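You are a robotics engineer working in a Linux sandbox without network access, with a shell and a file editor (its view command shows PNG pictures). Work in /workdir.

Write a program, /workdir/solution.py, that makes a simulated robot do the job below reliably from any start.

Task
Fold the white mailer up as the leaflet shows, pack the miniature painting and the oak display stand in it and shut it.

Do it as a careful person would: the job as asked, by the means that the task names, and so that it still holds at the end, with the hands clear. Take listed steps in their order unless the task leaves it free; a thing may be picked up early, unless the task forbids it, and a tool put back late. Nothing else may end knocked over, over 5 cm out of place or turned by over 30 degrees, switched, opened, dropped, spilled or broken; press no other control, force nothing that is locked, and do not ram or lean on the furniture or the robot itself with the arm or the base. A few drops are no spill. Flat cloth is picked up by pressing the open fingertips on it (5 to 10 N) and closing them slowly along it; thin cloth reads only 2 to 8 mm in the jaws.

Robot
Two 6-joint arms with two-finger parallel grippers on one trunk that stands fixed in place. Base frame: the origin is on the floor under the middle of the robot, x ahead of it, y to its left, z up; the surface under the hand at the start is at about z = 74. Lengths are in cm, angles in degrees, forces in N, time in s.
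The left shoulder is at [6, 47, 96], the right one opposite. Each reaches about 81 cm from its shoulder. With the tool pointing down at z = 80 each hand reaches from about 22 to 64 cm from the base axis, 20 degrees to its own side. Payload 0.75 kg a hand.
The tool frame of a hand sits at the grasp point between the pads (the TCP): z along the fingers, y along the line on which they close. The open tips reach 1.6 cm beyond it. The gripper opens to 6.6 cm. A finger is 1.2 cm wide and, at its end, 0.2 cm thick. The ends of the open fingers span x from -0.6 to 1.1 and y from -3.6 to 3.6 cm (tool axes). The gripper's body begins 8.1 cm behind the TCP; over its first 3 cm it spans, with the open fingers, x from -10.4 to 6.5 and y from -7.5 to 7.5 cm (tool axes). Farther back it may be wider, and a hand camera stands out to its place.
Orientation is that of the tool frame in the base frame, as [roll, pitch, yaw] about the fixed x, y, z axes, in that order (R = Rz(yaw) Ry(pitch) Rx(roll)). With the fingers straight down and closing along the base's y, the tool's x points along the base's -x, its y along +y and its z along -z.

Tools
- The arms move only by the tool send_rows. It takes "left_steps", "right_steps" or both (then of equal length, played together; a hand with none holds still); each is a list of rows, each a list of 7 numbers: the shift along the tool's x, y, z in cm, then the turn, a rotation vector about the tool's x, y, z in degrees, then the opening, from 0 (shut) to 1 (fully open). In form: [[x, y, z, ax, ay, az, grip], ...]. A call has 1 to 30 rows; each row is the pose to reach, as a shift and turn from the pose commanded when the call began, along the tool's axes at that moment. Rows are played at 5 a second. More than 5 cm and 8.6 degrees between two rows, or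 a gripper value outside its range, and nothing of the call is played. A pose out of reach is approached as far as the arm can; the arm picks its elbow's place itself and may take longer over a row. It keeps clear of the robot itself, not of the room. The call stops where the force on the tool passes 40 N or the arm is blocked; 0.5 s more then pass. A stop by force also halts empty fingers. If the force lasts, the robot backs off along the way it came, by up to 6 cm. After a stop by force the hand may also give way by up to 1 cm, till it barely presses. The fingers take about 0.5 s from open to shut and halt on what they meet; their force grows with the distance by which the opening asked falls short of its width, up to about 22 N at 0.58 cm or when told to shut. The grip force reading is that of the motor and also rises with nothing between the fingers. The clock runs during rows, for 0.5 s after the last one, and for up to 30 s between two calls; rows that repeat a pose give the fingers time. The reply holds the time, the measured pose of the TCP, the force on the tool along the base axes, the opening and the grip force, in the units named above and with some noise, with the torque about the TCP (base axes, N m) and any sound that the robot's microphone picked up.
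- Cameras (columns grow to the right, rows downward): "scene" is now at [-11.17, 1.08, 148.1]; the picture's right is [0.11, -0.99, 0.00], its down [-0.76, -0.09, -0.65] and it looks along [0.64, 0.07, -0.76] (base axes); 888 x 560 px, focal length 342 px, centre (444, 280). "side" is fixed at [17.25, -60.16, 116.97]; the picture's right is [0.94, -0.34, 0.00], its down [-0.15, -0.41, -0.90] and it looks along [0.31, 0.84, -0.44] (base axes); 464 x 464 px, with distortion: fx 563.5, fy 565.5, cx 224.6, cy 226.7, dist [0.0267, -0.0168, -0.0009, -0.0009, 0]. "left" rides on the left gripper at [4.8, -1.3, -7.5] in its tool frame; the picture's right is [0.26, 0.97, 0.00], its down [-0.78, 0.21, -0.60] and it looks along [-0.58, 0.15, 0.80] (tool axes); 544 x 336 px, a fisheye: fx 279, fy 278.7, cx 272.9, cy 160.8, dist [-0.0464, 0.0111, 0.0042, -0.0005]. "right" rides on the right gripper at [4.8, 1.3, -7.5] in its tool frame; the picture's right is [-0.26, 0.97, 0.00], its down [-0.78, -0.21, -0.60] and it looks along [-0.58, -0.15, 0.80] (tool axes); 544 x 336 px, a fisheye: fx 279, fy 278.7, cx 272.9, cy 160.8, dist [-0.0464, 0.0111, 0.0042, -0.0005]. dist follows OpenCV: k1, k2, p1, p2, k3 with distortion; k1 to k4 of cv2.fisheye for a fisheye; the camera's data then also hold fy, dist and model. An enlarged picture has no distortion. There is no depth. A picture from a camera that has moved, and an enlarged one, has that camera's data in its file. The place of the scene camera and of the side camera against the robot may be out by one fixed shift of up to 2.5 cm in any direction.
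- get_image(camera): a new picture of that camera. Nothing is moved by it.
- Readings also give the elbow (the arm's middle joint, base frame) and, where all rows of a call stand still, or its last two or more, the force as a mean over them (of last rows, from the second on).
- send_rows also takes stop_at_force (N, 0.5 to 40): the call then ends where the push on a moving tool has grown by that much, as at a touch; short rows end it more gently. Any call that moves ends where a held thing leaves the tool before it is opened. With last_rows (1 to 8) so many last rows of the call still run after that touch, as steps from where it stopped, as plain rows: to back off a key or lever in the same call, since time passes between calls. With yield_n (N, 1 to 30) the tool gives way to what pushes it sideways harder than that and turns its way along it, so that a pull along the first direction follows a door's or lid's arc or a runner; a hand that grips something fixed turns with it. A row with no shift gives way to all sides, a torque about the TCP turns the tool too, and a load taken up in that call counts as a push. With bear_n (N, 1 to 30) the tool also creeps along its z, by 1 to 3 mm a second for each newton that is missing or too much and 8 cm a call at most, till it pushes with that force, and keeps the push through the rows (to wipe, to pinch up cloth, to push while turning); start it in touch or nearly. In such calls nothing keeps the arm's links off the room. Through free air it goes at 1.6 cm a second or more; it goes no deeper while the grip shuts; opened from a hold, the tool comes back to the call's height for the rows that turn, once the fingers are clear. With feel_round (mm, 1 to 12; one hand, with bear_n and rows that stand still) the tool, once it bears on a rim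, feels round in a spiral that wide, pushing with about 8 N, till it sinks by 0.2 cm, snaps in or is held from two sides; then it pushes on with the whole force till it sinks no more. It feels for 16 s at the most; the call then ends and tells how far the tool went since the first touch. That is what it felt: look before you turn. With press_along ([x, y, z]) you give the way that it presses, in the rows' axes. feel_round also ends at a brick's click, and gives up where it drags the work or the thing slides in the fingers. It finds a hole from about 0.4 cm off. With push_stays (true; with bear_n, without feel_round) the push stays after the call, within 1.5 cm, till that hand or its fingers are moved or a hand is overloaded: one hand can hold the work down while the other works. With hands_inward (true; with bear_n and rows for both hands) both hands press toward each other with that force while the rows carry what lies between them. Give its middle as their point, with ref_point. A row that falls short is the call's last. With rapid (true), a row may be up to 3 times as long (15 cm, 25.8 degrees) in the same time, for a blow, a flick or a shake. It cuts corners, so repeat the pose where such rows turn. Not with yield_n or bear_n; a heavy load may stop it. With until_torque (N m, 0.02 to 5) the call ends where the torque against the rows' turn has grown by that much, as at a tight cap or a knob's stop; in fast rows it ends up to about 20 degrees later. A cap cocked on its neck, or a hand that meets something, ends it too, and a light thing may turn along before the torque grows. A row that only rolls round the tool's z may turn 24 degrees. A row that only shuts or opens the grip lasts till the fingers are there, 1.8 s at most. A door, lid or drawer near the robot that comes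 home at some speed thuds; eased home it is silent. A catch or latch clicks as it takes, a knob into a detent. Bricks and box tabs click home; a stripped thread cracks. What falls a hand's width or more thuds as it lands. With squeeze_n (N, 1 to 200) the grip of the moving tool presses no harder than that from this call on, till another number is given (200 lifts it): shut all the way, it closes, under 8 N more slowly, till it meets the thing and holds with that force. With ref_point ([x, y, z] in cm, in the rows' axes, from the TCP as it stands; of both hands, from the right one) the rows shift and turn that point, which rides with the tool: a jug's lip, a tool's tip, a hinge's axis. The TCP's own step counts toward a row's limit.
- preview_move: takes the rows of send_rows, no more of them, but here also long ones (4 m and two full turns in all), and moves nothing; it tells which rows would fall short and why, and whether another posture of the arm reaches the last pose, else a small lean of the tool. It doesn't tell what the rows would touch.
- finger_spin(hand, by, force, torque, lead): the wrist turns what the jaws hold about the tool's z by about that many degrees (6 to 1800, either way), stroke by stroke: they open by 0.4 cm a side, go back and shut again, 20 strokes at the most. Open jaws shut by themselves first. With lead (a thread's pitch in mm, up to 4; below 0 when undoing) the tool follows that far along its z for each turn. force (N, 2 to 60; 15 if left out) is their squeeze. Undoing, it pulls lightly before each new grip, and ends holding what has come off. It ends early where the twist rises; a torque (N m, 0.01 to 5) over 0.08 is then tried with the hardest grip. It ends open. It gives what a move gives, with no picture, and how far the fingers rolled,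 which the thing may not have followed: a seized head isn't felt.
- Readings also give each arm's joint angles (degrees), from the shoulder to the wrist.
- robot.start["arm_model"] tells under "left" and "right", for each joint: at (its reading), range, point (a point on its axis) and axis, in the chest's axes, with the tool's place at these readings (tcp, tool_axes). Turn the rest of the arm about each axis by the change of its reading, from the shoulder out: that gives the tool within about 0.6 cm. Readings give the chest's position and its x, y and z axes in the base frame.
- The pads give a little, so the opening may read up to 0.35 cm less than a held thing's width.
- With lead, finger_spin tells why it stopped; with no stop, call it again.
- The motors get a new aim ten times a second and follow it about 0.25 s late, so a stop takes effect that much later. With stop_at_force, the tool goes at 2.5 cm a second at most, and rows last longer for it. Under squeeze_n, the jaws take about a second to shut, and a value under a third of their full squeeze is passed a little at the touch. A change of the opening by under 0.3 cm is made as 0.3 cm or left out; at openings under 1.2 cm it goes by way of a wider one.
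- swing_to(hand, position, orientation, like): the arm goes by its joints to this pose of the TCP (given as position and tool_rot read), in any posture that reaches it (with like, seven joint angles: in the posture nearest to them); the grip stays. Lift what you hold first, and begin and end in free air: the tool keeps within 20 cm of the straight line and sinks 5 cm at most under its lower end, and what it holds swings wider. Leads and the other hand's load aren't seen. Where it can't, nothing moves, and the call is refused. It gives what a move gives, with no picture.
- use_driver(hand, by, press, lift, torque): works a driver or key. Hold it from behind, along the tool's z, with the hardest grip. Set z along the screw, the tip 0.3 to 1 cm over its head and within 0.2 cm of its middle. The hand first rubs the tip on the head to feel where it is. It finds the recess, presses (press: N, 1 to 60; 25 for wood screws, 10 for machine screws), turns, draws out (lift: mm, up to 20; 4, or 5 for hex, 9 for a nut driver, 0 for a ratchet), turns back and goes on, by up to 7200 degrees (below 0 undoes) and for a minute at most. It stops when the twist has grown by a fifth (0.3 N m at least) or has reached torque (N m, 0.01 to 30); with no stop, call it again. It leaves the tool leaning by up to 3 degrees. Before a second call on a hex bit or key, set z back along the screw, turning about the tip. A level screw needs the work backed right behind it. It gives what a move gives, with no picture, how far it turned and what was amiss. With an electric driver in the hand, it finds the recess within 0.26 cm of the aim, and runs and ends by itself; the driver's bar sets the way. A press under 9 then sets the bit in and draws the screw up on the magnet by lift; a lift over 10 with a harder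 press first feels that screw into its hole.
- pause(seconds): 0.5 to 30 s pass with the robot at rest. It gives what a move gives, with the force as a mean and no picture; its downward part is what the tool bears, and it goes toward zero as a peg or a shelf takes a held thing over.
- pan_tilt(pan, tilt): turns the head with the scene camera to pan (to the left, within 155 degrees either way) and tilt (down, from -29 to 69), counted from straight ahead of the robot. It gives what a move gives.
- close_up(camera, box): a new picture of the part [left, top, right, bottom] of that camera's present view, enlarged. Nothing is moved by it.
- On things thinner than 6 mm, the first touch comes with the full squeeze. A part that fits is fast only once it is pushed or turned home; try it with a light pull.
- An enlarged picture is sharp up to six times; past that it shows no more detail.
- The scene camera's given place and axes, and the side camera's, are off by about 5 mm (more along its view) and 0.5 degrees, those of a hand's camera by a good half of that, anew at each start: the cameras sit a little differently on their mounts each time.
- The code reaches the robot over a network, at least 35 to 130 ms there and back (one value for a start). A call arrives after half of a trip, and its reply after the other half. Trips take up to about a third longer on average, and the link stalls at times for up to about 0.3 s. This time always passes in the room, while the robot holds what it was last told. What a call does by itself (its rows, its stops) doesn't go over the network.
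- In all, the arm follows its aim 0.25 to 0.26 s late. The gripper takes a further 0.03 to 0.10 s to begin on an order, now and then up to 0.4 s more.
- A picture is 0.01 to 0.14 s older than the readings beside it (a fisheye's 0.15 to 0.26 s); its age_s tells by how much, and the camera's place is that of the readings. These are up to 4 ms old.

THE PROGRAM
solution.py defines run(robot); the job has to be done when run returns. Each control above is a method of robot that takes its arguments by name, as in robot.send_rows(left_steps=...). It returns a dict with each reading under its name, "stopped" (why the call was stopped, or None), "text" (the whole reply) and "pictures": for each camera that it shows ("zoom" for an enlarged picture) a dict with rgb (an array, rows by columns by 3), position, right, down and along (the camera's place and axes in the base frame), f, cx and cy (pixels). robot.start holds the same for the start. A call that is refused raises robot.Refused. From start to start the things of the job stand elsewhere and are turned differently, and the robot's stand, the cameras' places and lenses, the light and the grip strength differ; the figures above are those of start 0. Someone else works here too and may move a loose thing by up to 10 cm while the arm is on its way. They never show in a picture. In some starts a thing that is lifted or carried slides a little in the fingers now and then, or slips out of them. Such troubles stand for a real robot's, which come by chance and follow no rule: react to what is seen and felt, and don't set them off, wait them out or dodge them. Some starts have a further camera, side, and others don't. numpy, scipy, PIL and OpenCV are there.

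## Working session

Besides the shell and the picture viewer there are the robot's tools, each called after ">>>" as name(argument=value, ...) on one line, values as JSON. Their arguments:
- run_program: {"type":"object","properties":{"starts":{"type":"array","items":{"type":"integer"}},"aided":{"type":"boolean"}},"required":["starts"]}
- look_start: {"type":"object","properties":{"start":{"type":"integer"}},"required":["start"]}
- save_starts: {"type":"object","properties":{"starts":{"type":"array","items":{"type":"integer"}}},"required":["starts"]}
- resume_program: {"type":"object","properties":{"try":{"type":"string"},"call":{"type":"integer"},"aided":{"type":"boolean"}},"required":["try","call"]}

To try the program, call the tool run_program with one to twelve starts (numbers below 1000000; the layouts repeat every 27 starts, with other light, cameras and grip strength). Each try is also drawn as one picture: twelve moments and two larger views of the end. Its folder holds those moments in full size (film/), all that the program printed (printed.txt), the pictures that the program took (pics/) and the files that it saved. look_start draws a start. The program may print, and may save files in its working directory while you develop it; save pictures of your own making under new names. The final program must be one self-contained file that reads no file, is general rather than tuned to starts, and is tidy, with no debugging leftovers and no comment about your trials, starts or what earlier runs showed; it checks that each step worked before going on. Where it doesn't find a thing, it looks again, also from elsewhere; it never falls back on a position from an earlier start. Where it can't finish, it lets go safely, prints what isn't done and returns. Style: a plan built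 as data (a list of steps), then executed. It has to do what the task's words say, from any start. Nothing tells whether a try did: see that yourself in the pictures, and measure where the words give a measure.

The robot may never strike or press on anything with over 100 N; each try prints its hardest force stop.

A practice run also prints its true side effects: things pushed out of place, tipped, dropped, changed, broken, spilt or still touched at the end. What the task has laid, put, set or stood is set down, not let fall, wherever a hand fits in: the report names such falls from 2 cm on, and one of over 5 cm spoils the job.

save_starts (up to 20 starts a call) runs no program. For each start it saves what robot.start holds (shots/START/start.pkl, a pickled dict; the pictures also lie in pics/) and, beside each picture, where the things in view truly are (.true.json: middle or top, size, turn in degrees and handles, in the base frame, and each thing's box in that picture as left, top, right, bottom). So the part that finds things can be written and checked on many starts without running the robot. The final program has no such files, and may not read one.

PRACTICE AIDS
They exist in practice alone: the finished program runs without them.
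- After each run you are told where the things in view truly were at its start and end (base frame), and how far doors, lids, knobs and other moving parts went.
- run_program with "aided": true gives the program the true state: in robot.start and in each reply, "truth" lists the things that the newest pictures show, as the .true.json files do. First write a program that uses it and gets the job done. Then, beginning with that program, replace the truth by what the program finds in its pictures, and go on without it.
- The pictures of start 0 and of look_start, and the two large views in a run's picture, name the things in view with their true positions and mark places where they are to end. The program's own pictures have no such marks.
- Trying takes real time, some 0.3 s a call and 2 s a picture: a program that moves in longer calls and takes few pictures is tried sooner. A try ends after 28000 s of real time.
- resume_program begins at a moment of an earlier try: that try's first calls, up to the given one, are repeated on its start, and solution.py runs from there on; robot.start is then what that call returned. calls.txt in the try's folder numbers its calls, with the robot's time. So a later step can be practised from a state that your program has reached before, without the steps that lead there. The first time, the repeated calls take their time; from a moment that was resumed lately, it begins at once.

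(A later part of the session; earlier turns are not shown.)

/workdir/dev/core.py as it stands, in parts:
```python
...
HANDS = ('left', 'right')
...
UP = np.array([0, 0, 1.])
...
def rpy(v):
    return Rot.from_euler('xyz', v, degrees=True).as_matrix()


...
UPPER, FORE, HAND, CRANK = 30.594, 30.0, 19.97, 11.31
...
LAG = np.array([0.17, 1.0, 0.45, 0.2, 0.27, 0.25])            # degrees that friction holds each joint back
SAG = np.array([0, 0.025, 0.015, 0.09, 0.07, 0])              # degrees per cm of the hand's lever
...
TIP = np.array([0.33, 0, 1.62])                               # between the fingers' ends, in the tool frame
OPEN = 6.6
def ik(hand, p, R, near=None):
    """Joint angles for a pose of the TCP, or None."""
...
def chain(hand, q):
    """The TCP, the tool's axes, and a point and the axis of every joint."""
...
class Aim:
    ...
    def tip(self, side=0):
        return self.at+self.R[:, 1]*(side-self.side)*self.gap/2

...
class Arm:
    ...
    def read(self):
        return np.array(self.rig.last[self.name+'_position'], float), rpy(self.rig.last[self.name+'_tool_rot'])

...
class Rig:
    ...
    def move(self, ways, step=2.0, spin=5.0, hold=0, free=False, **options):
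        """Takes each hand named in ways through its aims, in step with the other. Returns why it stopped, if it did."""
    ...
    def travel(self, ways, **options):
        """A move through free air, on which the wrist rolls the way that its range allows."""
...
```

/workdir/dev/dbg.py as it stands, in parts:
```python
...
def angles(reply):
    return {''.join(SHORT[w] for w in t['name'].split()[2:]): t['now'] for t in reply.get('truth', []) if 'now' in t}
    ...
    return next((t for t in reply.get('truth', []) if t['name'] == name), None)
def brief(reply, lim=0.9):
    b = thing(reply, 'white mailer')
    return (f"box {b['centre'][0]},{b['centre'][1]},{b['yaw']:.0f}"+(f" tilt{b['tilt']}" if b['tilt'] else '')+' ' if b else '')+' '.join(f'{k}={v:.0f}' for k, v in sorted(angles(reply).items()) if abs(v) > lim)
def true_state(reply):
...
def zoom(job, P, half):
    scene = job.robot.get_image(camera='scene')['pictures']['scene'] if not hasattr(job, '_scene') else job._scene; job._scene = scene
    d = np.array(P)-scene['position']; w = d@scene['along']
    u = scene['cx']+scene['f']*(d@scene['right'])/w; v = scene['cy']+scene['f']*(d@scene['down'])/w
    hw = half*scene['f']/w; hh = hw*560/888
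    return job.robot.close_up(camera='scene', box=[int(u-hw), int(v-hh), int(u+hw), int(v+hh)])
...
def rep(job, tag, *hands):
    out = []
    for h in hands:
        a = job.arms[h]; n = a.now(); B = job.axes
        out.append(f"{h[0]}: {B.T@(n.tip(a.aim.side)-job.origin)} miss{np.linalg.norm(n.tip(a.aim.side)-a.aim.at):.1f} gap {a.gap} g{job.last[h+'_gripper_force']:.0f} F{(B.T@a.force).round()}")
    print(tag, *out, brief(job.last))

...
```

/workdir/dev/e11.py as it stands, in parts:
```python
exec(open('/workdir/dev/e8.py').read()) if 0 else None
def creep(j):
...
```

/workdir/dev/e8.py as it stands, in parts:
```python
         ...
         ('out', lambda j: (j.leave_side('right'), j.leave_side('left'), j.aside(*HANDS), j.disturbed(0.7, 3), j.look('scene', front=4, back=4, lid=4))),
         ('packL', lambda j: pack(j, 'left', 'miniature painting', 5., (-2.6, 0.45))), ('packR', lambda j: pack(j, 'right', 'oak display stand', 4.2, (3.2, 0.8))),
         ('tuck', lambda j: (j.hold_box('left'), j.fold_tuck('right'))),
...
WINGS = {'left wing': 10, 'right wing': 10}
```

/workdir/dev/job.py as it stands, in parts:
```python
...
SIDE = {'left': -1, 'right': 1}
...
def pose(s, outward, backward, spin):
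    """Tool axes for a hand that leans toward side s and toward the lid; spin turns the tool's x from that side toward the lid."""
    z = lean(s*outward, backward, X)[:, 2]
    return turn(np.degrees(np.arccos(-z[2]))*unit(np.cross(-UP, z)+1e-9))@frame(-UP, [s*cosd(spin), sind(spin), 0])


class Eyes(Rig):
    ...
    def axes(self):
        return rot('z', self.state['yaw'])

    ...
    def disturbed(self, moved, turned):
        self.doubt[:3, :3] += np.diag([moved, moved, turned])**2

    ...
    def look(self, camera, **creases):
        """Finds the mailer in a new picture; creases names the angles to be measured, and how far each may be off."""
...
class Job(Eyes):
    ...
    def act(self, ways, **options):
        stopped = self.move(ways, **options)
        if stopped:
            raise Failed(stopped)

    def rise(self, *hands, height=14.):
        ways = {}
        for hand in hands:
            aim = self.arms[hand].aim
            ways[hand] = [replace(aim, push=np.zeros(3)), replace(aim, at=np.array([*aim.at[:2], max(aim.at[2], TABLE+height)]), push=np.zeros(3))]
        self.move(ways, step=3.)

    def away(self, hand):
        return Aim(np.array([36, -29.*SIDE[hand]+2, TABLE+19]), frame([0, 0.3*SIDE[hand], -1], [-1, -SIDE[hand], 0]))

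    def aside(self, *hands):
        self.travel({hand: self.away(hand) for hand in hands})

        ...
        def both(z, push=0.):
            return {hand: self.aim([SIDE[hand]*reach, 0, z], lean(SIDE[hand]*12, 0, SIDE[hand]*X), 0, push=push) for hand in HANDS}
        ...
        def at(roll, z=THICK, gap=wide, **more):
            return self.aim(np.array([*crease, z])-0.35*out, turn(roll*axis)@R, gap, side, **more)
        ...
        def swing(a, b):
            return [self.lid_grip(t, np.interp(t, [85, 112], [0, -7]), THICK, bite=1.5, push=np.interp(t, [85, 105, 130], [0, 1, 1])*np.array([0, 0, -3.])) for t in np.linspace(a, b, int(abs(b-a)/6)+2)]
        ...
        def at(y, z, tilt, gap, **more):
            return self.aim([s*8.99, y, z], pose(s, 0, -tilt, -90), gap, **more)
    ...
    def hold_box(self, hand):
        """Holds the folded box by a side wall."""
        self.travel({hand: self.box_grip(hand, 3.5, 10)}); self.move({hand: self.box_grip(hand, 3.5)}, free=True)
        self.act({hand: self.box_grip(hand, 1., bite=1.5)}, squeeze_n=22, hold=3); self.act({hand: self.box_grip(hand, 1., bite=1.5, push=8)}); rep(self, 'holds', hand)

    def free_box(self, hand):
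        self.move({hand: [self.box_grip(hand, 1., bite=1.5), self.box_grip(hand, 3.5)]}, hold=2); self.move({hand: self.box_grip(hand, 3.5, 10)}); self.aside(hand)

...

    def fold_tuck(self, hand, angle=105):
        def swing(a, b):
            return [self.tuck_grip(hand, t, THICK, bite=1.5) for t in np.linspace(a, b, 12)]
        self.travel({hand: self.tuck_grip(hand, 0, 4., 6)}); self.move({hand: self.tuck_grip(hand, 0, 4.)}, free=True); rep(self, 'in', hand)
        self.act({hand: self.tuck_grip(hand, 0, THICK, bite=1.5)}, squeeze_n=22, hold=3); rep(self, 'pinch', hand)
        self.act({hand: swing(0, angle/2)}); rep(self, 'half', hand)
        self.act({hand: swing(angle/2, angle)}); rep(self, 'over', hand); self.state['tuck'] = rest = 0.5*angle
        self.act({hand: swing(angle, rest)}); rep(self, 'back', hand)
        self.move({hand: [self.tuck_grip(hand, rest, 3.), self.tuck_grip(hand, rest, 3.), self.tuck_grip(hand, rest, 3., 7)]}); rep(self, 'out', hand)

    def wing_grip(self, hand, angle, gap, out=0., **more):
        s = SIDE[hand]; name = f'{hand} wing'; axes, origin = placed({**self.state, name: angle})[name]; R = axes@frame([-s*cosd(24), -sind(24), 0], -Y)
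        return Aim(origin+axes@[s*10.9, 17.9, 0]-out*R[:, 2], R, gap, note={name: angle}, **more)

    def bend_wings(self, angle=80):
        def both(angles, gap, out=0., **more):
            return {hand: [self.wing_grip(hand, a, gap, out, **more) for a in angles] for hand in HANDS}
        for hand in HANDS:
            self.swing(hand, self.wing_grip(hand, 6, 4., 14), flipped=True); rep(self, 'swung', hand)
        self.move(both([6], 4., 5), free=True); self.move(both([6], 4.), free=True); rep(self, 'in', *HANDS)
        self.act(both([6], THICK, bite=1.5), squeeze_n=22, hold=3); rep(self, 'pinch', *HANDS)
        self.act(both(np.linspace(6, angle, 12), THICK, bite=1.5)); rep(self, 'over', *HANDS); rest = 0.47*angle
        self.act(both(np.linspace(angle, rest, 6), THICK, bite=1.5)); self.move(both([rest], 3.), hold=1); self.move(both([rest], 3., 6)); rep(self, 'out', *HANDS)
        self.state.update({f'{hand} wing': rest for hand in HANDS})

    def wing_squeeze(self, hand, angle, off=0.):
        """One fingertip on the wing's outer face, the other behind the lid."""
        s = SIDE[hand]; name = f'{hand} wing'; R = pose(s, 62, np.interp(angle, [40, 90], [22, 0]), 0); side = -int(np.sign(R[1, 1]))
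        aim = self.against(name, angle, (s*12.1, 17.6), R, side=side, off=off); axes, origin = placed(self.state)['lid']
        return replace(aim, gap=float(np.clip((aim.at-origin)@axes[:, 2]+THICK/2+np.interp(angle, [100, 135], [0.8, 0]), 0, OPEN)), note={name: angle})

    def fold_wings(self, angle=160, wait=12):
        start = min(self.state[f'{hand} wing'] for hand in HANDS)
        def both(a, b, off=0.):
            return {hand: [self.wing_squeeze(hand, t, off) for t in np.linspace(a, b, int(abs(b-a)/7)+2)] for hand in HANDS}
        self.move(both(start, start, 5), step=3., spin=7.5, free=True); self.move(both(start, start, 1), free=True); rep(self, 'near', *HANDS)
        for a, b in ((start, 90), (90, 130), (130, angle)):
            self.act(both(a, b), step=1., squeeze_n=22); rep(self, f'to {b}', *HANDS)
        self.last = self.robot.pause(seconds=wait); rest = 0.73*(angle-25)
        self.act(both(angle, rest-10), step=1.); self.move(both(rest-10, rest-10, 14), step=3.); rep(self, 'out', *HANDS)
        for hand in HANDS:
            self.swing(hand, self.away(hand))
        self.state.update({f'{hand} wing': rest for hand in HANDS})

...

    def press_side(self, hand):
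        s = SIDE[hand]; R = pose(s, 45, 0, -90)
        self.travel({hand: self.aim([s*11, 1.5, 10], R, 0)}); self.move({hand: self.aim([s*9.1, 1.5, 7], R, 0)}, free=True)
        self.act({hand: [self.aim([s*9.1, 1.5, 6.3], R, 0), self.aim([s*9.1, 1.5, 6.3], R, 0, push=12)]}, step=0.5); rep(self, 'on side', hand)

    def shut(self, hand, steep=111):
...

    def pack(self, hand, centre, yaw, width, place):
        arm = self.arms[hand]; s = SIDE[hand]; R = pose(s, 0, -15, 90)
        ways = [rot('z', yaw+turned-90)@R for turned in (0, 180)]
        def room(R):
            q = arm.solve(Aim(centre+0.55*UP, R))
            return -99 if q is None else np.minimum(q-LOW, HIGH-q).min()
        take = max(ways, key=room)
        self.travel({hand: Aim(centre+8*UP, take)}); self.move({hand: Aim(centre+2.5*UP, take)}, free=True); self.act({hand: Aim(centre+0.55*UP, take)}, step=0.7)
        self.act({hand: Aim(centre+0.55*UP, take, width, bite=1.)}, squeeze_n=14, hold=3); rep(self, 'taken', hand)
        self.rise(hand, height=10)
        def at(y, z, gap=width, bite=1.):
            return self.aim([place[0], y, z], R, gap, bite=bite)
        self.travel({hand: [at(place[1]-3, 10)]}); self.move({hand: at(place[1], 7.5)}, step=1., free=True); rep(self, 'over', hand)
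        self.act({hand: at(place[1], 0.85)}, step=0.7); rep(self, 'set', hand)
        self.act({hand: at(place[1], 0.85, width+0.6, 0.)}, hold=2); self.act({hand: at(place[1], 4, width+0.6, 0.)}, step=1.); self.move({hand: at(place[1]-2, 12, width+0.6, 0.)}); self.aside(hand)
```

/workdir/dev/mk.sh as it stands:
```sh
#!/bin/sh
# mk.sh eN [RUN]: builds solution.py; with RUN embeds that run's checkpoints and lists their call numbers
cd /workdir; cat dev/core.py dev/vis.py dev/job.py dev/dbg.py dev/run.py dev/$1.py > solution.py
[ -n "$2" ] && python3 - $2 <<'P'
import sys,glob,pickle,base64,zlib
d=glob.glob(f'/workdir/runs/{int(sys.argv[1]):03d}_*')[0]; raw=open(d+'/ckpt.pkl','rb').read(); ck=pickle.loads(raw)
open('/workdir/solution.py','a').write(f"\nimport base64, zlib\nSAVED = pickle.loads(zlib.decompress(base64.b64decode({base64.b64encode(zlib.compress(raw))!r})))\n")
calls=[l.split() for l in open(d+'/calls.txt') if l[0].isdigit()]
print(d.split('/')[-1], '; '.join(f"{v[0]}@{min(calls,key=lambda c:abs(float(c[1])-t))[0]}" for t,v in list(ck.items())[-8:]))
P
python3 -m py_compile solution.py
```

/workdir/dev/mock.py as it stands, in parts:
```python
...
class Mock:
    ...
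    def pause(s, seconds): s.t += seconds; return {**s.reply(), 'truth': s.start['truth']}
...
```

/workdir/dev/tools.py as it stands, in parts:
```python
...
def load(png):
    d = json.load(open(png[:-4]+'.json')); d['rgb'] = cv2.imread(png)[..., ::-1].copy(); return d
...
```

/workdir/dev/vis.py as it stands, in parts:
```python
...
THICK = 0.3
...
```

```bash
cd /workdir; cat > tmp/t11.py <<'E'
import pickle,sys,glob
exec(open('/workdir/dev/core.py').read())
np.set_printoptions(precision=3,suppress=True,linewidth=200)
D=[]
for f in sorted(glob.glob('/workdir/runs/0[2-5]*/trace.pkl')):
    T=pickle.load(open(f,'rb'))
    for h in HANDS:
        prev=None
        for rec in T:
            try: cmd,r=rec; c=cmd[h]
            except Exception: continue
            q=np.delete(np.array(r[h+'_joint angles']),2); q=ik(h,np.array(r[h+'_position']),rpy(r[h+'_tool_rot']),q); qc=ik(h,*c[:2],q)
            if q is None or qc is None: prev=None; continue
            p,R,pts,ax=chain(h,q); tip=p+R@TIP
            free=tip[2]>81 and not (r[h+'_gripper_force']>5 and r[h+'_finger_gap']>0.1) and not r['stopped']
            if prev is not None and free and abs(q[4])>15:
                lev=lambda P: np.sum(np.cross(P-pts,-UP)*ax,1)
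                D.append((f.split('/')[3],h,q,q-prev,q-qc,lev(pts[2]),lev(pts[3]),lev(pts[3]+R[:,2])-lev(pts[3]),lev(pts[3]+R[:,0])-lev(pts[3])))
            prev=q
print(len(D), sorted({d[0][4:] for d in D}))
for jn in range(6):
  for h in HANDS:
    S=[d for d in D if abs(d[3][jn])>2 and d[1]==h]
    y=np.array([d[4][jn] for d in S]); sg=np.array([np.sign(d[3][jn]) for d in S])
    F={0:[],1:[5,6,7,8],2:[6,7,8],3:[7,8],4:[7,8],5:[8]}[jn]
    A0=np.array([[d[k][jn] for k in F] for d in S]).reshape(len(S),-1); w=np.ones(len(y))
    for it in range(30):
        A=np.column_stack([A0,sg]); c=np.linalg.lstsq(A*w[:,None],y*w,rcond=None)[0]; res=y-A@c; w=1/np.sqrt(1+(res/0.2)**2)
    print(jn,h,len(y),c,'mad',np.median(abs(res)).round(2),'pct',np.percentile(res*sg,[5,25,50,75,90,97]).round(2))
    if jn in(1,2):
        tau=A0@c[:-1]
        for lo,hi in zip(np.percentile(tau,[0,25,50,75]),np.percentile(tau,[25,50,75,100])):
            m=(tau>=lo)&(tau<=hi); print('    ',lo.round(2),hi.round(2),[np.percentile((y-tau)[m&(sg==s)],[20,50,80]).round(2) for s in(1,-1)])
E
python3 tmp/t11.py
```

```text
1457 ['start4', 'start9']
0 left 218 [-0.207] mad 0.18 pct [-0.6  -0.18 -0.01  0.18  0.36  0.57]
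0 right 219 [-0.117] mad 0.16 pct [-0.33 -0.14  0.01  0.19  0.41  0.54]
1 left 250 [ 0.003  0.01   0.031  0.231 -0.928] mad 0.22 pct [-0.99 -0.23 -0.    0.21  0.46  3.26]
     0.04 0.12 [array([-0.53, -0.51, -0.46]), array([0.63, 0.82, 0.98])]
     0.12 0.23 [array([-1.14, -0.95, -0.76]), array([0.67, 0.93, 1.1 ])]
     0.23 0.44 [array([-1.3 , -0.89, -0.62]), array([0.56, 1.18, 1.66])]
     0.44 0.73 [array([-1.4 , -1.17, -0.88]), array([0.61, 0.99, 1.19])]
1 right 256 [ 0.027 -0.004  0.072  0.081 -1.165] mad 0.22 pct [-0.61 -0.19  0.03  0.24  0.72  2.17]Traceback (most recent call last):
  File "/workdir/tmp/t11.py", line 33, in <module>
    m=(tau>=lo)&(tau<=hi); print('    ',lo.round(2),hi.round(2),[np.percentile((y-tau)[m&(sg==s)],[20,50,80]).round(2) for s in(1,-1)])
                                                                 ~~~~~~~~~~~~~^^^^^^^^^^^^^^^^^^^^^^^^^^^^^^^
    return _quantile_unchecked(
        a, q, axis, out, overwrite_input, method, keepdims, weights)
    return _ureduce(a,
                    func=_quantile_ureduce_func,
    ...<5 lines>...
                    overwrite_input=overwrite_input,
                    method=method)
    r = func(a, **kwargs)
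    result = _quantile(arr,
                       quantiles=q,
    ...<2 lines>...
                       out=out,
                       weights=wgt)
    slices_having_nans = np.isnan(arr[-1, ...])
                                  ~~~^^^^^^^^^
IndexError: index -1 is out of bounds for axis 0 with size 0
```

```bash
cd /workdir; cat > tmp/t12.py <<'E'
import pickle,sys
exec(open('/workdir/dev/core.py').read())
np.set_printoptions(precision=2,suppress=True,linewidth=200)
T=pickle.load(open('/workdir/runs/054_start4/trace.pkl','rb'))
h='right'
for cmd,r in T[-14::2]:
    raw=np.delete(np.array(r[h+'_joint angles']),2); q=ik(h,np.array(r[h+'_position']),rpy(r[h+'_tool_rot']),raw); qc=ik(h,*cmd[h][:2],q)
    _,R,pts,ax=chain(h,q); sag=SAG*np.sum(np.cross(pts[3]+9*R[:,2]-R[:,0]-pts,-UP)*ax,1)
    print(raw-q, q-qc, sag)
E
python3 tmp/t12.py; sed -i 's/    if jn in(1,2):/    if 0:/' tmp/t11.py; python3 tmp/t11.py
```

```text
[-0.02  0.03 -0.16 -0.11  0.12  0.02] [-0.28 -0.    1.2  -0.29 -0.24 -0.46] [ 0.    1.23  0.39 -0.49  0.37  0.  ]
[ 0.01 -0.   -0.1   0.11  0.02 -0.16] [-0.32  0.16  0.87 -0.43  0.83  0.3 ] [0.   1.19 0.38 0.38 0.44 0.  ]
[-0.03  0.14 -0.12 -0.01 -0.02  0.01] [-0.04  2.29  0.45  0.37  0.09 -0.12] [ 0.    1.14  0.39 -0.12  0.57  0.  ]
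[ 0.03  0.05 -0.    0.01  0.08 -0.02] [ 0.12  0.47  0.52 -0.14  0.23 -0.03] [ 0.    1.33  0.4  -0.65  0.26  0.  ]
[ 0.01  0.05 -0.09  0.01  0.05  0.03] [-0.38  2.93 -0.41 -0.89 -0.39  0.7 ] [ 0.    1.27  0.4  -0.52  0.3   0.  ]
[ 0.01  0.03 -0.07 -0.02  0.07 -0.05] [-0.16  0.21  0.93 -0.01  0.22 -0.44] [ 0.    1.35  0.43 -0.54  0.24  0.  ]
[-0.07  0.04 -0.16 -0.12  0.   -0.06] [ 0.17  2.09 -0.25 -0.24  0.22  0.4 ] [ 0.    1.12  0.33 -0.53  0.38  0.  ]
1457 ['start4', 'start9']
0 left 218 [-0.207] mad 0.18 pct [-0.6  -0.18 -0.01  0.18  0.36  0.57]
0 right 219 [-0.117] mad 0.16 pct [-0.33 -0.14  0.01  0.19  0.41  0.54]
1 left 250 [ 0.003  0.01   0.031  0.231 -0.928] mad 0.22 pct [-0.99 -0.23 -0.    0.21  0.46  3.26]
1 right 256 [ 0.027 -0.004  0.072  0.081 -1.165] mad 0.22 pct [-0.61 -0.19  0.03  0.24  0.72  2.17]
2 left 243 [ 0.008  0.123  0.08  -0.389] mad 0.2 pct [-0.55 -0.17  0.02  0.23  0.79  1.28]
2 right 253 [ 0.007 -0.433 -0.089 -0.492] mad 0.28 pct [-0.56 -0.2   0.04  0.45  1.01  1.62]
3 left 231 [ 0.377 -0.041 -0.199] mad 0.33 pct [-1.12 -0.31  0.01  0.37  0.96  1.5 ]
3 right 244 [-0.223 -0.12  -0.164] mad 0.48 pct [-1.44 -0.39  0.01  0.52  0.93  1.13]
4 left 258 [ 0.114  0.073 -0.211] mad 0.23 pct [-0.7  -0.26  0.    0.2   0.5   0.85]
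4 right 234 [-0.408 -0.113 -0.169] mad 0.26 pct [-0.56 -0.23  0.02  0.28  0.6   1.03]
5 left 248 [ 0.032 -0.24 ] mad 0.29 pct [-0.77 -0.27 -0.    0.33  0.65  1.05]
5 right 251 [ 0.505 -0.233] mad 0.47 pct [-1.09 -0.42  0.01  0.47  0.83  1.42]
```

```bash
cd /workdir; cat >> tmp/t11.py <<'E'
for run in sorted({d[0] for d in D}):
    S=[d for d in D if d[0]==run and abs(d[3][1])>2]
    if len(S)>6: print(run,len(S),[np.percentile([d[4][1] for d in S if np.sign(d[3][1])==s] or [0],[20,50,80]).round(1) for s in (1,-1)])
E
python3 tmp/t11.py | tail -22
```

```text
5 left 248 [ 0.032 -0.24 ] mad 0.29 pct [-0.77 -0.27 -0.    0.33  0.65  1.05]
5 right 251 [ 0.505 -0.233] mad 0.47 pct [-1.09 -0.42  0.01  0.47  0.83  1.42]
028_start4 18 [array([-1.1, -0.7, -0.4]), array([0.8, 1.2, 1.4])]
029_start4 38 [array([-2. , -0.5, -0.2]), array([-2.2, -0.6,  1.3])]
029_start9 48 [array([-1.2, -0.5, -0.3]), array([-0.9, -0.5,  0.6])]
030_start4 25 [array([-1.1, -0.8, -0.6]), array([1.1, 1.3, 1.6])]
031_start4 35 [array([-1. , -0.7, -0.7]), array([1.1, 1.4, 1.6])]
033_start4 19 [array([-1.1, -0.9, -0.6]), array([1. , 1.2, 1.8])]
035_start4 53 [array([-0.9, -0.8, -0.5]), array([0.9, 1.1, 1.6])]
037_start4 19 [array([-1. , -0.8, -0.6]), array([0.9, 1. , 1.2])]
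038_start4 22 [array([-0.8, -0.7, -0.7]), array([0.9, 1.1, 1.4])]
039_start4 7 [array([-1. , -0.8, -0.5]), array([-0.1,  1. ,  1. ])]
042_start4 9 [array([-0.7, -0.7, -0.6]), array([1. , 1.1, 1.7])]
043_start4 8 [array([-0.6, -0.6, -0.6]), array([0.9, 1. , 1.5])]
044_start4 72 [array([-0.9, -0.5, -0.2]), array([1. , 1.4, 1.6])]
046_start4 11 [array([-0.8, -0.7, -0.6]), array([1.1, 1.3, 1.4])]
047_start4 9 [array([-0.9, -0.8, -0.7]), array([0.8, 1.4, 1.5])]
048_start4 10 [array([-1. , -0.8, -0.7]), array([1.1, 1.4, 1.5])]
049_start4 14 [array([-1.1, -1. , -0.8]), array([1.3, 1.4, 1.6])]
052_start4 11 [array([-0.9, -0.7, -0.5]), array([1.1, 1.4, 1.5])]
053_start4 24 [array([-0.8, -0.6, -0.4]), array([0.8, 1.2, 1.6])]
054_start4 29 [array([-0.7, -0. ,  0.2]), array([1.2, 1.8, 2.1])]
```

```bash
cd /workdir; python3 - <<'E'
s=open('dev/job.py').read()
a=s.index("    def bend_wings("); b=s.index("    def wing_squeeze(")
s=s[:a]+'''    def bend_wing(self, hand, angle=120, wait=10):
        name = f'{hand} wing'; start = self.state.get(name, 0.); rest = 0.73*(angle-25)
        def roll(a, b):
            return [self.wing_grip(hand, t, THICK, bite=1.5) for t in np.linspace(a, b, 12)]
        self.swing(hand, self.wing_grip(hand, start, 4., 14), flipped=True); rep(self, 'swung', hand)
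        self.move({hand: self.wing_grip(hand, start, 4.)}, free=True); rep(self, 'in', hand)
        self.act({hand: self.wing_grip(hand, start, THICK, bite=1.5)}, squeeze_n=22, hold=3); rep(self, 'pinch', hand)
        self.act({hand: roll(start, angle)}); rep(self, 'over', hand); self.last = self.robot.pause(seconds=wait)
        self.act({hand: roll(angle, rest)}); self.move({hand: self.wing_grip(hand, rest, 3.)}, hold=1); self.state[name] = rest
        self.move({hand: [self.wing_grip(hand, rest, 3., 5), self.wing_grip(hand, 0, 3., 14)]}, step=3., spin=7.5); rep(self, 'out', hand)
        self.swing(hand, self.away(hand))

'''+s[b:]
s=s.replace("R = pose(s, 62, np.interp(angle, [40, 90], [22, 0]), 0)","R = pose(s, 62, 0, 180)")
s=s.replace("        self.move(both(start, start, 5), step=3., spin=7.5, free=True); self.move(both(start, start, 1), free=True)","        self.travel(both(start, start, 5)); self.move(both(start, start, 1), free=True)")
s=s.replace("""self.move(both(rest-10, rest-10, 14), step=3.); rep(self, 'out', *HANDS)
        for hand in HANDS:
            self.swing(hand, self.away(hand))
""","""self.move(both(rest-10, rest-10, 7), step=3.); rep(self, 'out', *HANDS)
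""")
s=s.replace('''    def press_side(self, hand):
        s = SIDE[hand]; R = pose(s, 45, 0, -90)
        self.travel({hand: self.aim([s*11, 1.5, 10], R, 0)}); self.move({hand: self.aim([s*9.1, 1.5, 7], R, 0)}, free=True)
        self.act({hand: [self.aim([s*9.1, 1.5, 6.3], R, 0), self.aim([s*9.1, 1.5, 6.3], R, 0, push=12)]}, step=0.5); rep(self, 'on side', hand)
''','''    def press_side(self, hand, y=0.):
        s = SIDE[hand]; R = pose(s, 45, 0, -90)
        self.travel({hand: self.aim([s*15, y, 10], R, 0)}); self.move({hand: [self.aim([s*11, y, 7.5], R, 0), self.aim([s*9.05, y, 7], R, 0)]}, free=True)
        self.act({hand: [self.aim([s*9.05, y, 6.3], R, 0), self.aim([s*9.05, y, 6.3], R, 0, push=12)]}, step=0.5); rep(self, 'on side', hand)

    def leave(self, hand):
        aim = replace(self.arms[hand].aim, push=np.zeros(3))
        self.move({hand: [aim, replace(aim, at=aim.at+UP*0.5), replace(aim, at=aim.at+self.axes@[SIDE[hand]*7, 0, 4])]}); self.aside(hand)
''')
open('dev/job.py','w').write(s)
s=open('dev/e8.py').read()
a=s.index("         ('tuck'"); b=s.index("def pack(")
s=s[:a]+'''         ('tuck', lambda j: (j.press_side('left'), j.fold_tuck('right'))),
         ('bendR', lambda j: (j.bend_wing('right'), j.leave('left'), j.disturbed(0.5, 2), j.look('scene', lid=6, tuck=10, **WINGS))),
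         ('bendL', lambda j: (j.press_side('right', -1), j.bend_wing('left'), j.leave('right'), j.disturbed(0.5, 2), j.look('scene', lid=6, tuck=10, **WINGS))),
         ('wings', lambda j: (j.fold_wings(), j.aside(*HANDS), j.disturbed(0.7, 3), j.look('scene', lid=6, tuck=10, **WINGS))),
         ('shut', lambda j: (j.press_side('right', 1), j.shut('left'), j.leave('right'), j.aside('left'), zoom(j, j.origin+[0, 0, 4], 18))),
         ]
def resync(j):
    for h, a in j.arms.items(): j.swing(h, j.away(h)); a.trail = np.array([-LAG, LAG])
'''+s[b:]
s=s.replace("('packL', lambda j: pack(j, 'left', 'miniature painting', 5., (-2.6, 0.45)))","('packL', lambda j: (resync(j), pack(j, 'left', 'miniature painting', 5., (-2.6, 0.45))))")
open('dev/e8.py','w').write(s)
E
sh dev/mk.sh e8 52; python3 dev/mock.py 4 tuck
```

```text
052_start4 square@227; brace@237; upL@247; rollL@257; letgo@262; upR@272; rollR@283; out@292
in box [-23.62 -18.02   0.8 ] 91.0 0
in box [16.97 21.72  0.7 ] 96.0 0
tuck t=701: l left_wing card 0.5 rail@-9,0,6; r tuck fcard 0.0 finger@6,3,19
bendR t=739: l left_wing card 0.5 rail@-9,0,6; r q4 0.3 @33,16,8; r stretch 4.0 @7,3,12; r counter 0.0 rail@31,10,5; r right_wing fcard -0.1 finger@8,3,12; r tuck card 0.7 rail@7,3,12
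bendL t=779: l q4 1.4 @-35,14,19; l left_wing fcard 0.0 finger@-9,3,12; l tuck card 0.7 rail@-7,3,12
wings t=812: 
shut t=857: l left_wing card 0.1 rail@-1,-6,6
```

```bash
cd /workdir; python3 - <<'E'
s=open('dev/job.py').read()
s=s.replace("""        self.swing(hand, self.wing_grip(hand, start, 4., 14), flipped=True); rep(self, 'swung', hand)
        self.move({hand: self.wing_grip(hand, start, 4.)}, free=True)""","""        near = self.wing_grip(hand, start, 4., 6); away = self.away(hand); high = replace(near, at=away.at+(HAND+TIP[2])*(near.R-away.R)[:, 2])
        self.aside(hand); self.swing(hand, high, flipped=True); self.move({hand: near}, step=3., free=True); rep(self, 'swung', hand)
        self.move({hand: self.wing_grip(hand, start, 4.)}, free=True)""")
s=s.replace("[self.wing_grip(hand, rest, 3., 5), self.wing_grip(hand, 0, 3., 14)]","[self.wing_grip(hand, rest, 3., 6), high]")
open('dev/job.py','w').write(s)
s=open('dev/e8.py').read()
s=s.replace("j.press_side('left'), j.fold_tuck","j.press_side('left', -1), j.fold_tuck")
open('dev/e8.py','w').write(s)
E
sh dev/mk.sh e8 52; python3 dev/mock.py 4 tuck
```

```text
052_start4 square@227; brace@237; upL@247; rollL@257; letgo@262; upR@272; rollR@283; out@292
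in box [-23.62 -18.02   0.8 ] 91.0 0
in box [16.97 21.72  0.7 ] 96.0 0
tuck t=701: r tuck fcard 0.0 finger@6,3,19
bendR t=744: r q4 0.3 @29,17,31; r stretch 4.0 @7,3,12; r right_wing fcard -0.1 finger@8,3,12; r tuck card 0.7 rail@7,3,12
bendL t=786: l q4 4.9 @-25,18,32; l left_wing fcard 0.0 finger@-9,3,12; l tuck card 0.7 rail@-7,3,12
wings t=818: 
shut t=863: l left_wing card 0.1 rail@-1,-6,6
```

>>> resume_program(try="052_start4", call=292, aided=true)

```text
start 4: the program ran to its end; ended at 962 s after 104 calls; force stops 0; side effects: mailer lid is still touched; picture: runs/055_start4/film.png
truly, at the start (base frame, cm): white mailer middle [36.2, 12.9, 74.1], turned -126.0 degrees; miniature painting middle [35.5, 42.6, 74.9], turned -35.0 degrees; white mailer inside top [36.5, 12.7, 74.3], turned -126.0 degrees; oak display stand middle [43.8, -13.6, 74.8], turned -30.0 degrees; white mailer right wall top middle [27.1, 0.2, 74.1], turned to 0.0 degrees (shut 90.0, open 0.0); white mailer right outer wall middle [29.0, 2.9, 74.1], turned to -0.0 degrees (shut 90.0, open 0.0); white mailer right inner wall middle [25.2, -2.4, 74.1], turned to 0.0 degrees (shut 90.0, open 0.0); white mailer right back ear middle [36.4, -1.4, 74.1], turned to 0.0 degrees (shut 90.0, open 0.0); white mailer right front ear middle [22.6, 8.5, 74.1], turned to -0.0 degrees (shut 90.0, open 0.0); white mailer right lid wing middle [44.1, -5.5, 74.1], turned to 0.0 degrees (shut 90.0, open 0.0); white mailer back wall middle [43.2, 7.9, 74.1], turned to -0.0 degrees (shut 90.0, open 0.0); white mailer front wall middle [29.2, 17.9, 74.1], turned to 0.0 degrees (shut 90.0, open 0.0); white mailer lid middle [50.1, 3.0, 74.1], turned to -0.0 degrees (shut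 90.0, open 0.0); white mailer left front ear middle [36.0, 27.2, 74.1], turned to -0.0 degrees (shut 90.0, open 0.0); white mailer left inner wall middle [47.2, 28.2, 74.1], turned to 0.0 degrees (shut 90.0, open 0.0); white mailer left wall top middle [45.3, 25.6, 74.1], turned to 0.0 degrees (shut 90.0, open 0.0)
truly, at the end (base frame, cm): white mailer middle [33.3, -17.5, 77.8], turned -25.0 degrees; miniature painting middle [28.5, -16.4, 78.3], turned -115.0 degrees; white mailer inside top [33.4, -17.3, 78.2], turned -25.0 degrees; white mailer right lid wing middle [38.9, -25.8, 88.4], turned to 81.9 degrees (shut 90.0, open 0.0); white mailer tuck flap middle [29.2, -26.6, 93.8], turned to 43.1 degrees (shut 90.0, open 0.0); white mailer lid middle [31.8, -20.8, 89.8], turned to 2.2 degrees (shut 90.0, open 0.0); white mailer right wall top middle [39.9, -24.8, 82.3], turned to 83.4 degrees (shut 90.0, open 0.0); white mailer right outer wall middle [41.0, -23.2, 80.1], turned to 89.6 degrees (shut 90.0, open 0.0); white mailer left lid wing middle [23.9, -18.9, 88.4], turned to 95.3 degrees (shut 90.0, open 0.0); white mailer back wall middle [34.3, -15.5, 83.8], turned to 91.1 degrees (shut 90.0, open 0.0); white mailer front wall middle [30.8, -23.1, 76.3], turned to 90.2 degrees (shut 90.0, open 0.0); white mailer left wall top middle [23.5, -17.3, 82.3], turned to 79.4 degrees (shut 90.0, open 0.0); white mailer left inner wall middle [24.6, -15.8, 80.2], turned to 99.8 degrees (shut 90.0, open 0.0); white mailer left outer wall middle [24.0, -15.4, 80.1], turned to 89.6 degrees (shut 90.0, open 0.0); paint rag middle [53.6, -49.8, 92.3], its own corners [[53.4, -51.4, 91.4], [46.8, -59.9, 91.1], [40.6, -44.0, 91.6], [64.3, -41.1, 91.3]], 49% lying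 open
truly, parts that move: white mailer right wall top turns from 90 (shut) to 0 (open) degrees: 0 at the start, 0 to 83.4 on the way, 83.4 at the end; white mailer right outer wall turns from 90 (shut) to 0 (open) degrees: -0 at the start, -0 to 89.6 on the way, 89.6 at the end; white mailer right inner wall turns from 90 (shut) to 0 (open) degrees: 0 at the start, 0 to 99.7 on the way, 95.9 at the end; white mailer right back ear turns from 90 (shut) to 0 (open) degrees: 0 at the start, 0 to 0 on the way, 0 at the end; white mailer right front ear turns from 90 (shut) to 0 (open) degrees: -0 at the start, -0 to -0 on the way, -0 at the end; white mailer right lid wing turns from 90 (shut) to 0 (open) degrees: 0 at the start, -3.6 to 163 on the way, 81.9 at the end; white mailer back wall turns from 90 (shut) to 0 (open) degrees: -0 at the start, -0 to 91.3 on the way, 91.1 at the end; white mailer front wall turns from 90 (shut) to 0 (open) degrees: 0 at the start, 0 to 90.2 on the way, 90.2 at the end
12.] box 36.8,5.1,-84 LfE=90 Lin=100 LlidW=14 Ltop=79 Rin=100 RlidW=68 Rout=90 Rtop=80 b=91 f=90 tuck=43
swung l: [-15.94   3.53  15.06] miss0.3 gap 4.0 g0 F[2. 3. 7.] box 36.8,5.1,-84 Lin=100 LlidW=14 Lout=90 Ltop=79 Rin=98 RlidW=68 Rout=90 Rtop=81 b=91 f=90 tuck=43
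in l: [-10.72   4.66  12.49] miss0.2 gap 4.0 g0 F[-6. -8.  5.] box 36.8,5.1,-84 LfE=90 Lin=100 LlidW=14 Lout=90 Ltop=79 Rin=98 RlidW=68 Rout=90 Rtop=81 b=91 f=90
pinch l: [-10.71   4.86  12.25] miss0.2 gap 0.2 g26 F[-2. -4.  6.] box 36.8,5.1,-84 LfE=90 Lin=100 LlidW=14 Lout=90 Ltop=79 Rin=98 RlidW=68 Rout=90 Rtop=81 b=90 f=90
over l: [-6.3   2.81 12.33] miss0.7 gap 0.21 g26 F[-10.  -6.   2.] box 36.7,5.1,-84 LfE=90 Lin=100 LlidW=115 Lout=90 Ltop=79 Rin=97 RlidW=68 Rout=90 Rtop=83 f=90 tuck=43
out l: [-12.71   7.2   30.77] miss0.3 gap 3.91 g0 F[ -4. -11.  -3.] box 36.7,5.1,-84 LfE=90 Lin=100 Lout=90 Ltop=79 Rin=96 RlidW=68 Rout=90 Rtop=83 b=89 f=90 lid=1 tuck=43
look scene [-0.07  0.02  0.    0.   -0.   -0.71] [ 36.96   5.56 -84.18] lid=1~0 tuck=53~1 left wing=68~0 right wing=66~0 94/217
   box 36.7,5.1,-84 LfE=90 Lin=100 LlidW=67 Lout=90 Ltop=79 Rin=96 RlidW=68 Rout=90 Rtop=83 lid=1 tuck=43
== wings
near l: [-11.16   2.44  11.96] miss0.2 gap 3.98 g0 F[-3. -3.  1.] r: [10.97  2.39 12.19] miss0.2 gap 3.93 g0 F[ 4. -7.  2.] box 36.7,5.1,-84 LfE=90 Lin=100 LlidW=67 Lout=90 Ltop=79 Rin=96 RlidW=68 Rout=90 Rtop=83 b=89 lid=1 tuck=43
to 90 l: [-8.64  1.7  11.98] miss0.1 gap 4.98 g0 F[-6. -7.  7.] r: [ 8.55  1.69 11.92] miss0.1 gap 4.84 g0 F[  9. -14.   5.] box 36.6,5.2,-84 LfE=90 Lin=100 LlidW=85 Lout=90 Ltop=79 Rin=96 RlidW=95 Rout=90 Rtop=83 b=89 lid=1 tuck=43
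to 130 l: [-6.08  2.45 11.96] miss0.2 gap 3.51 g0 F[-9. -9.  5.] r: [ 6.19  2.45 11.92] miss0.3 gap 3.51 g0 F[ 11. -13.   5.] box 36.9,5.4,-85 LfE=90 Lin=100 LlidW=124 Lout=90 Ltop=79 Rin=96 RlidW=128 Rout=90 Rtop=83 b=90 tuck=43
to 160 l: [-4.69  4.18 11.77] miss0.4 gap 1.57 g1 F[-10.  -9.   5.] r: [ 4.75  4.24 11.92] miss0.3 gap 1.65 g1 F[ 12. -16.   5.] box 36.8,5.1,-84 LfE=90 Lin=100 LlidW=159 Lout=90 Ltop=79 Rin=96 RlidW=162 Rout=90 Rtop=83 b=90 tuck=43
out l: [-15.66   1.69  11.99] miss0.2 gap 4.65 g0 F[ 2.  1. -4.] r: [15.37  1.84 11.53] miss0.6 gap 4.7 g1 F[-7. 13.  0.] box 38.4,-4.3,-84 Lin=100 LlidW=95 Lout=90 Ltop=79 Rin=96 RlidW=116 Rout=90 Rtop=83 b=90 f=90 tuck=43
look scene [ 0.01 -0.01  0.   -0.   -0.   -0.1 ] [ 37.02   5.49 -84.1 ] lid=0~5 tuck=52~6 left wing=99~10 right wing=99~10 3/201
FAILED the mailer is not where it was
```

```bash
cd /workdir; sed -E 's/ (L|R)(bE|fE|in|out|top)=[0-9]+//g' runs/055_start4/printed.txt | cut -c1-200 | head -34; python3 - <<'E'
s=open('dev/job.py').read()
s=s.replace("""        self.act(both(angle, rest-10), step=1.); self.move(both(rest-10, rest-10, 7), step=3.); rep(self, 'out', *HANDS)
""","""        ways = {}
        for hand, arm in self.arms.items():
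            behind = replace(arm.aim, at=arm.aim.tip(-arm.aim.side), side=-arm.aim.side, gap=OPEN-0.6); wide = replace(behind, at=behind.at+self.axes@[0, 0.6, 0], gap=OPEN)
            ways[hand] = [behind, wide, wide, replace(wide, at=wide.at+self.axes@[SIDE[hand]*10, 0, 2])]
        self.act(ways); rep(self, 'out', *HANDS)
""")
s=s.replace("def fold_tuck(self, hand, angle=105):","def fold_tuck(self, hand, angle=110):").replace("self.state['tuck'] = rest = 0.5*angle","self.state['tuck'] = rest = 0.45*angle")
open('dev/job.py','w').write(s)
s=open('dev/dbg.py').read()
s=s.replace("""' '.join(f'{k}={v:.0f}' for k, v in sorted(angles(reply).items()) if abs(v) > lim)""","""' '.join(f'{k}={v:.0f}' for k, v in sorted(angles(reply).items()) if abs(v) > lim and abs(v-SHOWN.get(k, 0)) > 1.5 and not SHOWN.update({k: v}))""").replace("def brief(","SHOWN = {}\ndef brief(")
open('dev/dbg.py','w').write(s)
E
sh dev/mk.sh e8 55; python3 dev/mock.py 4 wings
```

```text
resumed after out 738.3 738.3
== packL
taken l: [-37.54   2.49   0.47] miss0.1 gap 4.93 g13 F[-1. -3. -0.] box 36.4,4.5,-84 LlidW=14 f=90
over l: [-2.66  0.39  7.32] miss0.2 gap 4.93 g12 F[-14.  -6.   3.] box 36.4,4.5,-84 LlidW=14 b=89 f=90
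set l: [-2.64  0.47  0.71] miss0.1 gap 4.94 g12 F[-7. -3.  7.] box 36.4,4.5,-84 LlidW=14 b=89 f=90
look scene [ 0.01 -0.02  0.    0.01 -0.    0.09] [ 36.66   4.96 -84.38] lid=-1~0 135/223
in box [-3.    0.11  1.1 ] -90.0 0
   box 36.4,4.6,-84 LlidW=14
== packR
taken r: [33.1   8.19  0.42] miss0.2 gap 4.16 g12 F[-1.  7. -2.] box 36.4,4.6,-84 LlidW=14
over r: [3.27 0.86 7.5 ] miss0.1 gap 4.16 g12 F[ 19. -14.   2.] box 36.4,5.2,-82 b=89 f=90
set r: [3.12 0.88 0.78] miss0.1 gap 4.16 g12 F[ 3. -3.  5.] box 36.4,5.2,-82 LlidW=14 b=89 f=90
look scene [-0.02 -0.52  0.    0.01 -0.   -1.99] [ 36.7    5.56 -82.39] lid=-0~0 125/220
in box [3.29 1.15 1.  ] 88.0 0
   box 36.4,5.2,-82 LlidW=14
== tuck
on side l: [-9.05 -0.99  6.05] miss0.3 gap 0.0 g12 F[1. 0. 8.] box 36.4,5.2,-82 LlidW=14 b=89 f=90
in r: [ 5.78  5.55 20.16] miss0.3 gap 3.96 g0 F[  9. -16.   4.] box 36.4,5.2,-82 LlidW=14 b=89 f=90
pinch r: [ 5.62  5.67 20.01] miss0.1 gap 0.2 g26 F[  8. -15.   5.] box 36.4,5.2,-82 LlidW=14 b=89 f=90
half r: [ 5.45  2.99 18.83] miss0.4 gap 0.21 g26 F[-2.  4.  6.] box 38.3,5.5,-81 LlidW=14 b=91 f=90 lid=11 tuck=37
over r: [ 5.41  2.72 16.3 ] miss0.2 gap 0.2 g26 F[  7. -12.   8.] box 39.3,5.8,-81 tilt1 LlidW=14 f=90 lid=13 tuck=88
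back r: [ 5.55  3.38 18.81] miss0.1 gap 0.2 g26 F[ 2. -4. -2.] box 38.2,5.4,-82 LlidW=14 b=91 f=90 lid=7 tuck=44
out r: [12.4   2.47 19.38] miss0.3 gap 3.0 g0 F[-6. 13. -9.] box 38.1,5.3,-82 LlidW=14 b=91 f=90 lid=2 tuck=44
   box 38.1,5.3,-82 LlidW=14 b=91 f=90 lid=2 tuck=44
== bendR
swung r: [16.3   5.59 14.62] miss0.3 gap 4.03 g0 F[  4. -15.   4.] box 38.1,5.3,-82 LlidW=14 b=91 f=90 lid=2
in r: [11.01  5.58 12.33] miss0.2 gap 4.03 g0 F[  7. -14.   5.] box 38.1,5.3,-82 LlidW=14 f=90 lid=2 tuck=44
pinch r: [10.85  5.72 12.36] miss0.1 gap 0.21 g26 F[  5. -13.   1.] box 37.2,5.3,-86 LlidW=14 RlidW=-4 f=90 tuck=43
over r: [ 7.3   3.8  12.59] miss0.7 gap 0.2 g26 F[ 27. -10.   5.] box 36.9,5.4,-86 tilt1 LlidW=14 RlidW=117 f=90 tuck=43
out r: [18.48 -5.79 31.01] miss0.2 gap 3.89 g0 F[  3. -13.  -2.] box 36.6,5.5,-86 LlidW=14 b=91 f=90 tuck=43
look scene [-0.2  -0.09  0.01 -0.01 -0.    2.51] [ 36.89   5.55 -84.89] lid=1~0 tuck=54~1 left wing=15~1 right wing=64~1 104/218
   box 36.7,5.1,-85 LlidW=14 RlidW=66 tuck=43
== bendL
on side r: [ 8.92 -1.01  6.26] miss0.1 gap 0.0 g13 F[-1.  1. 12.] box 36.8,5.1,-84 LlidW=14 RlidW=68 b=91 f=90 tuck=43
055_start4 upR@272; rollR@283; out@292; packL@312; packR@331; tuck@344; bendR@362; bendL@382
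in box [-23.62 -18.02   0.8 ] 91.0 0
in box [16.97 21.72  0.7 ] 96.0 0
wings t=821: 
shut t=867: l left_wing card 0.1 rail@-1,-6,6
```

```bash
cd /workdir; python3 - <<'E'
s=open('dev/job.py').read()
s=s.replace("self.travel({hand: [at(place[1]-3, 10)]}); self.move","self.travel({hand: [replace(at(-4, 10), at=self.origin+self.axes@[s*19, -4, 10]), at(-3, 10)]}); self.move")
s=s.replace("self.travel({hand: self.aim([s*15, y, 10], R, 0)}); self.move","self.travel({hand: self.aim([s*15, y, 10], R, 0)}); self.disturbed(0.3, 1); self.look(hand, lid=3, tuck=8, **{'left wing': 5, 'right wing': 5}); self.move")
open('dev/job.py','w').write(s)
s=open('dev/e8.py').read()
s=s.replace("(j.press_side('left', -1), j.fold_tuck('right'))","(j.hold_box('left'), j.fold_tuck('right'), j.free_box('left'))").replace("(j.bend_wing('right'), j.leave","(j.press_side('left', -1), j.bend_wing('right'), j.leave")
open('dev/e8.py','w').write(s)
E
sh dev/mk.sh e8 52; python3 dev/mock.py 4 wings
```

```text
052_start4 square@227; brace@237; upL@247; rollL@257; letgo@262; upR@272; rollR@283; out@292
in box [-23.62 -18.02   0.8 ] 91.0 0
in box [16.97 21.72  0.7 ] 96.0 0
wings t=839: 
shut t=884: l left_wing card 0.1 rail@-1,-6,6
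```

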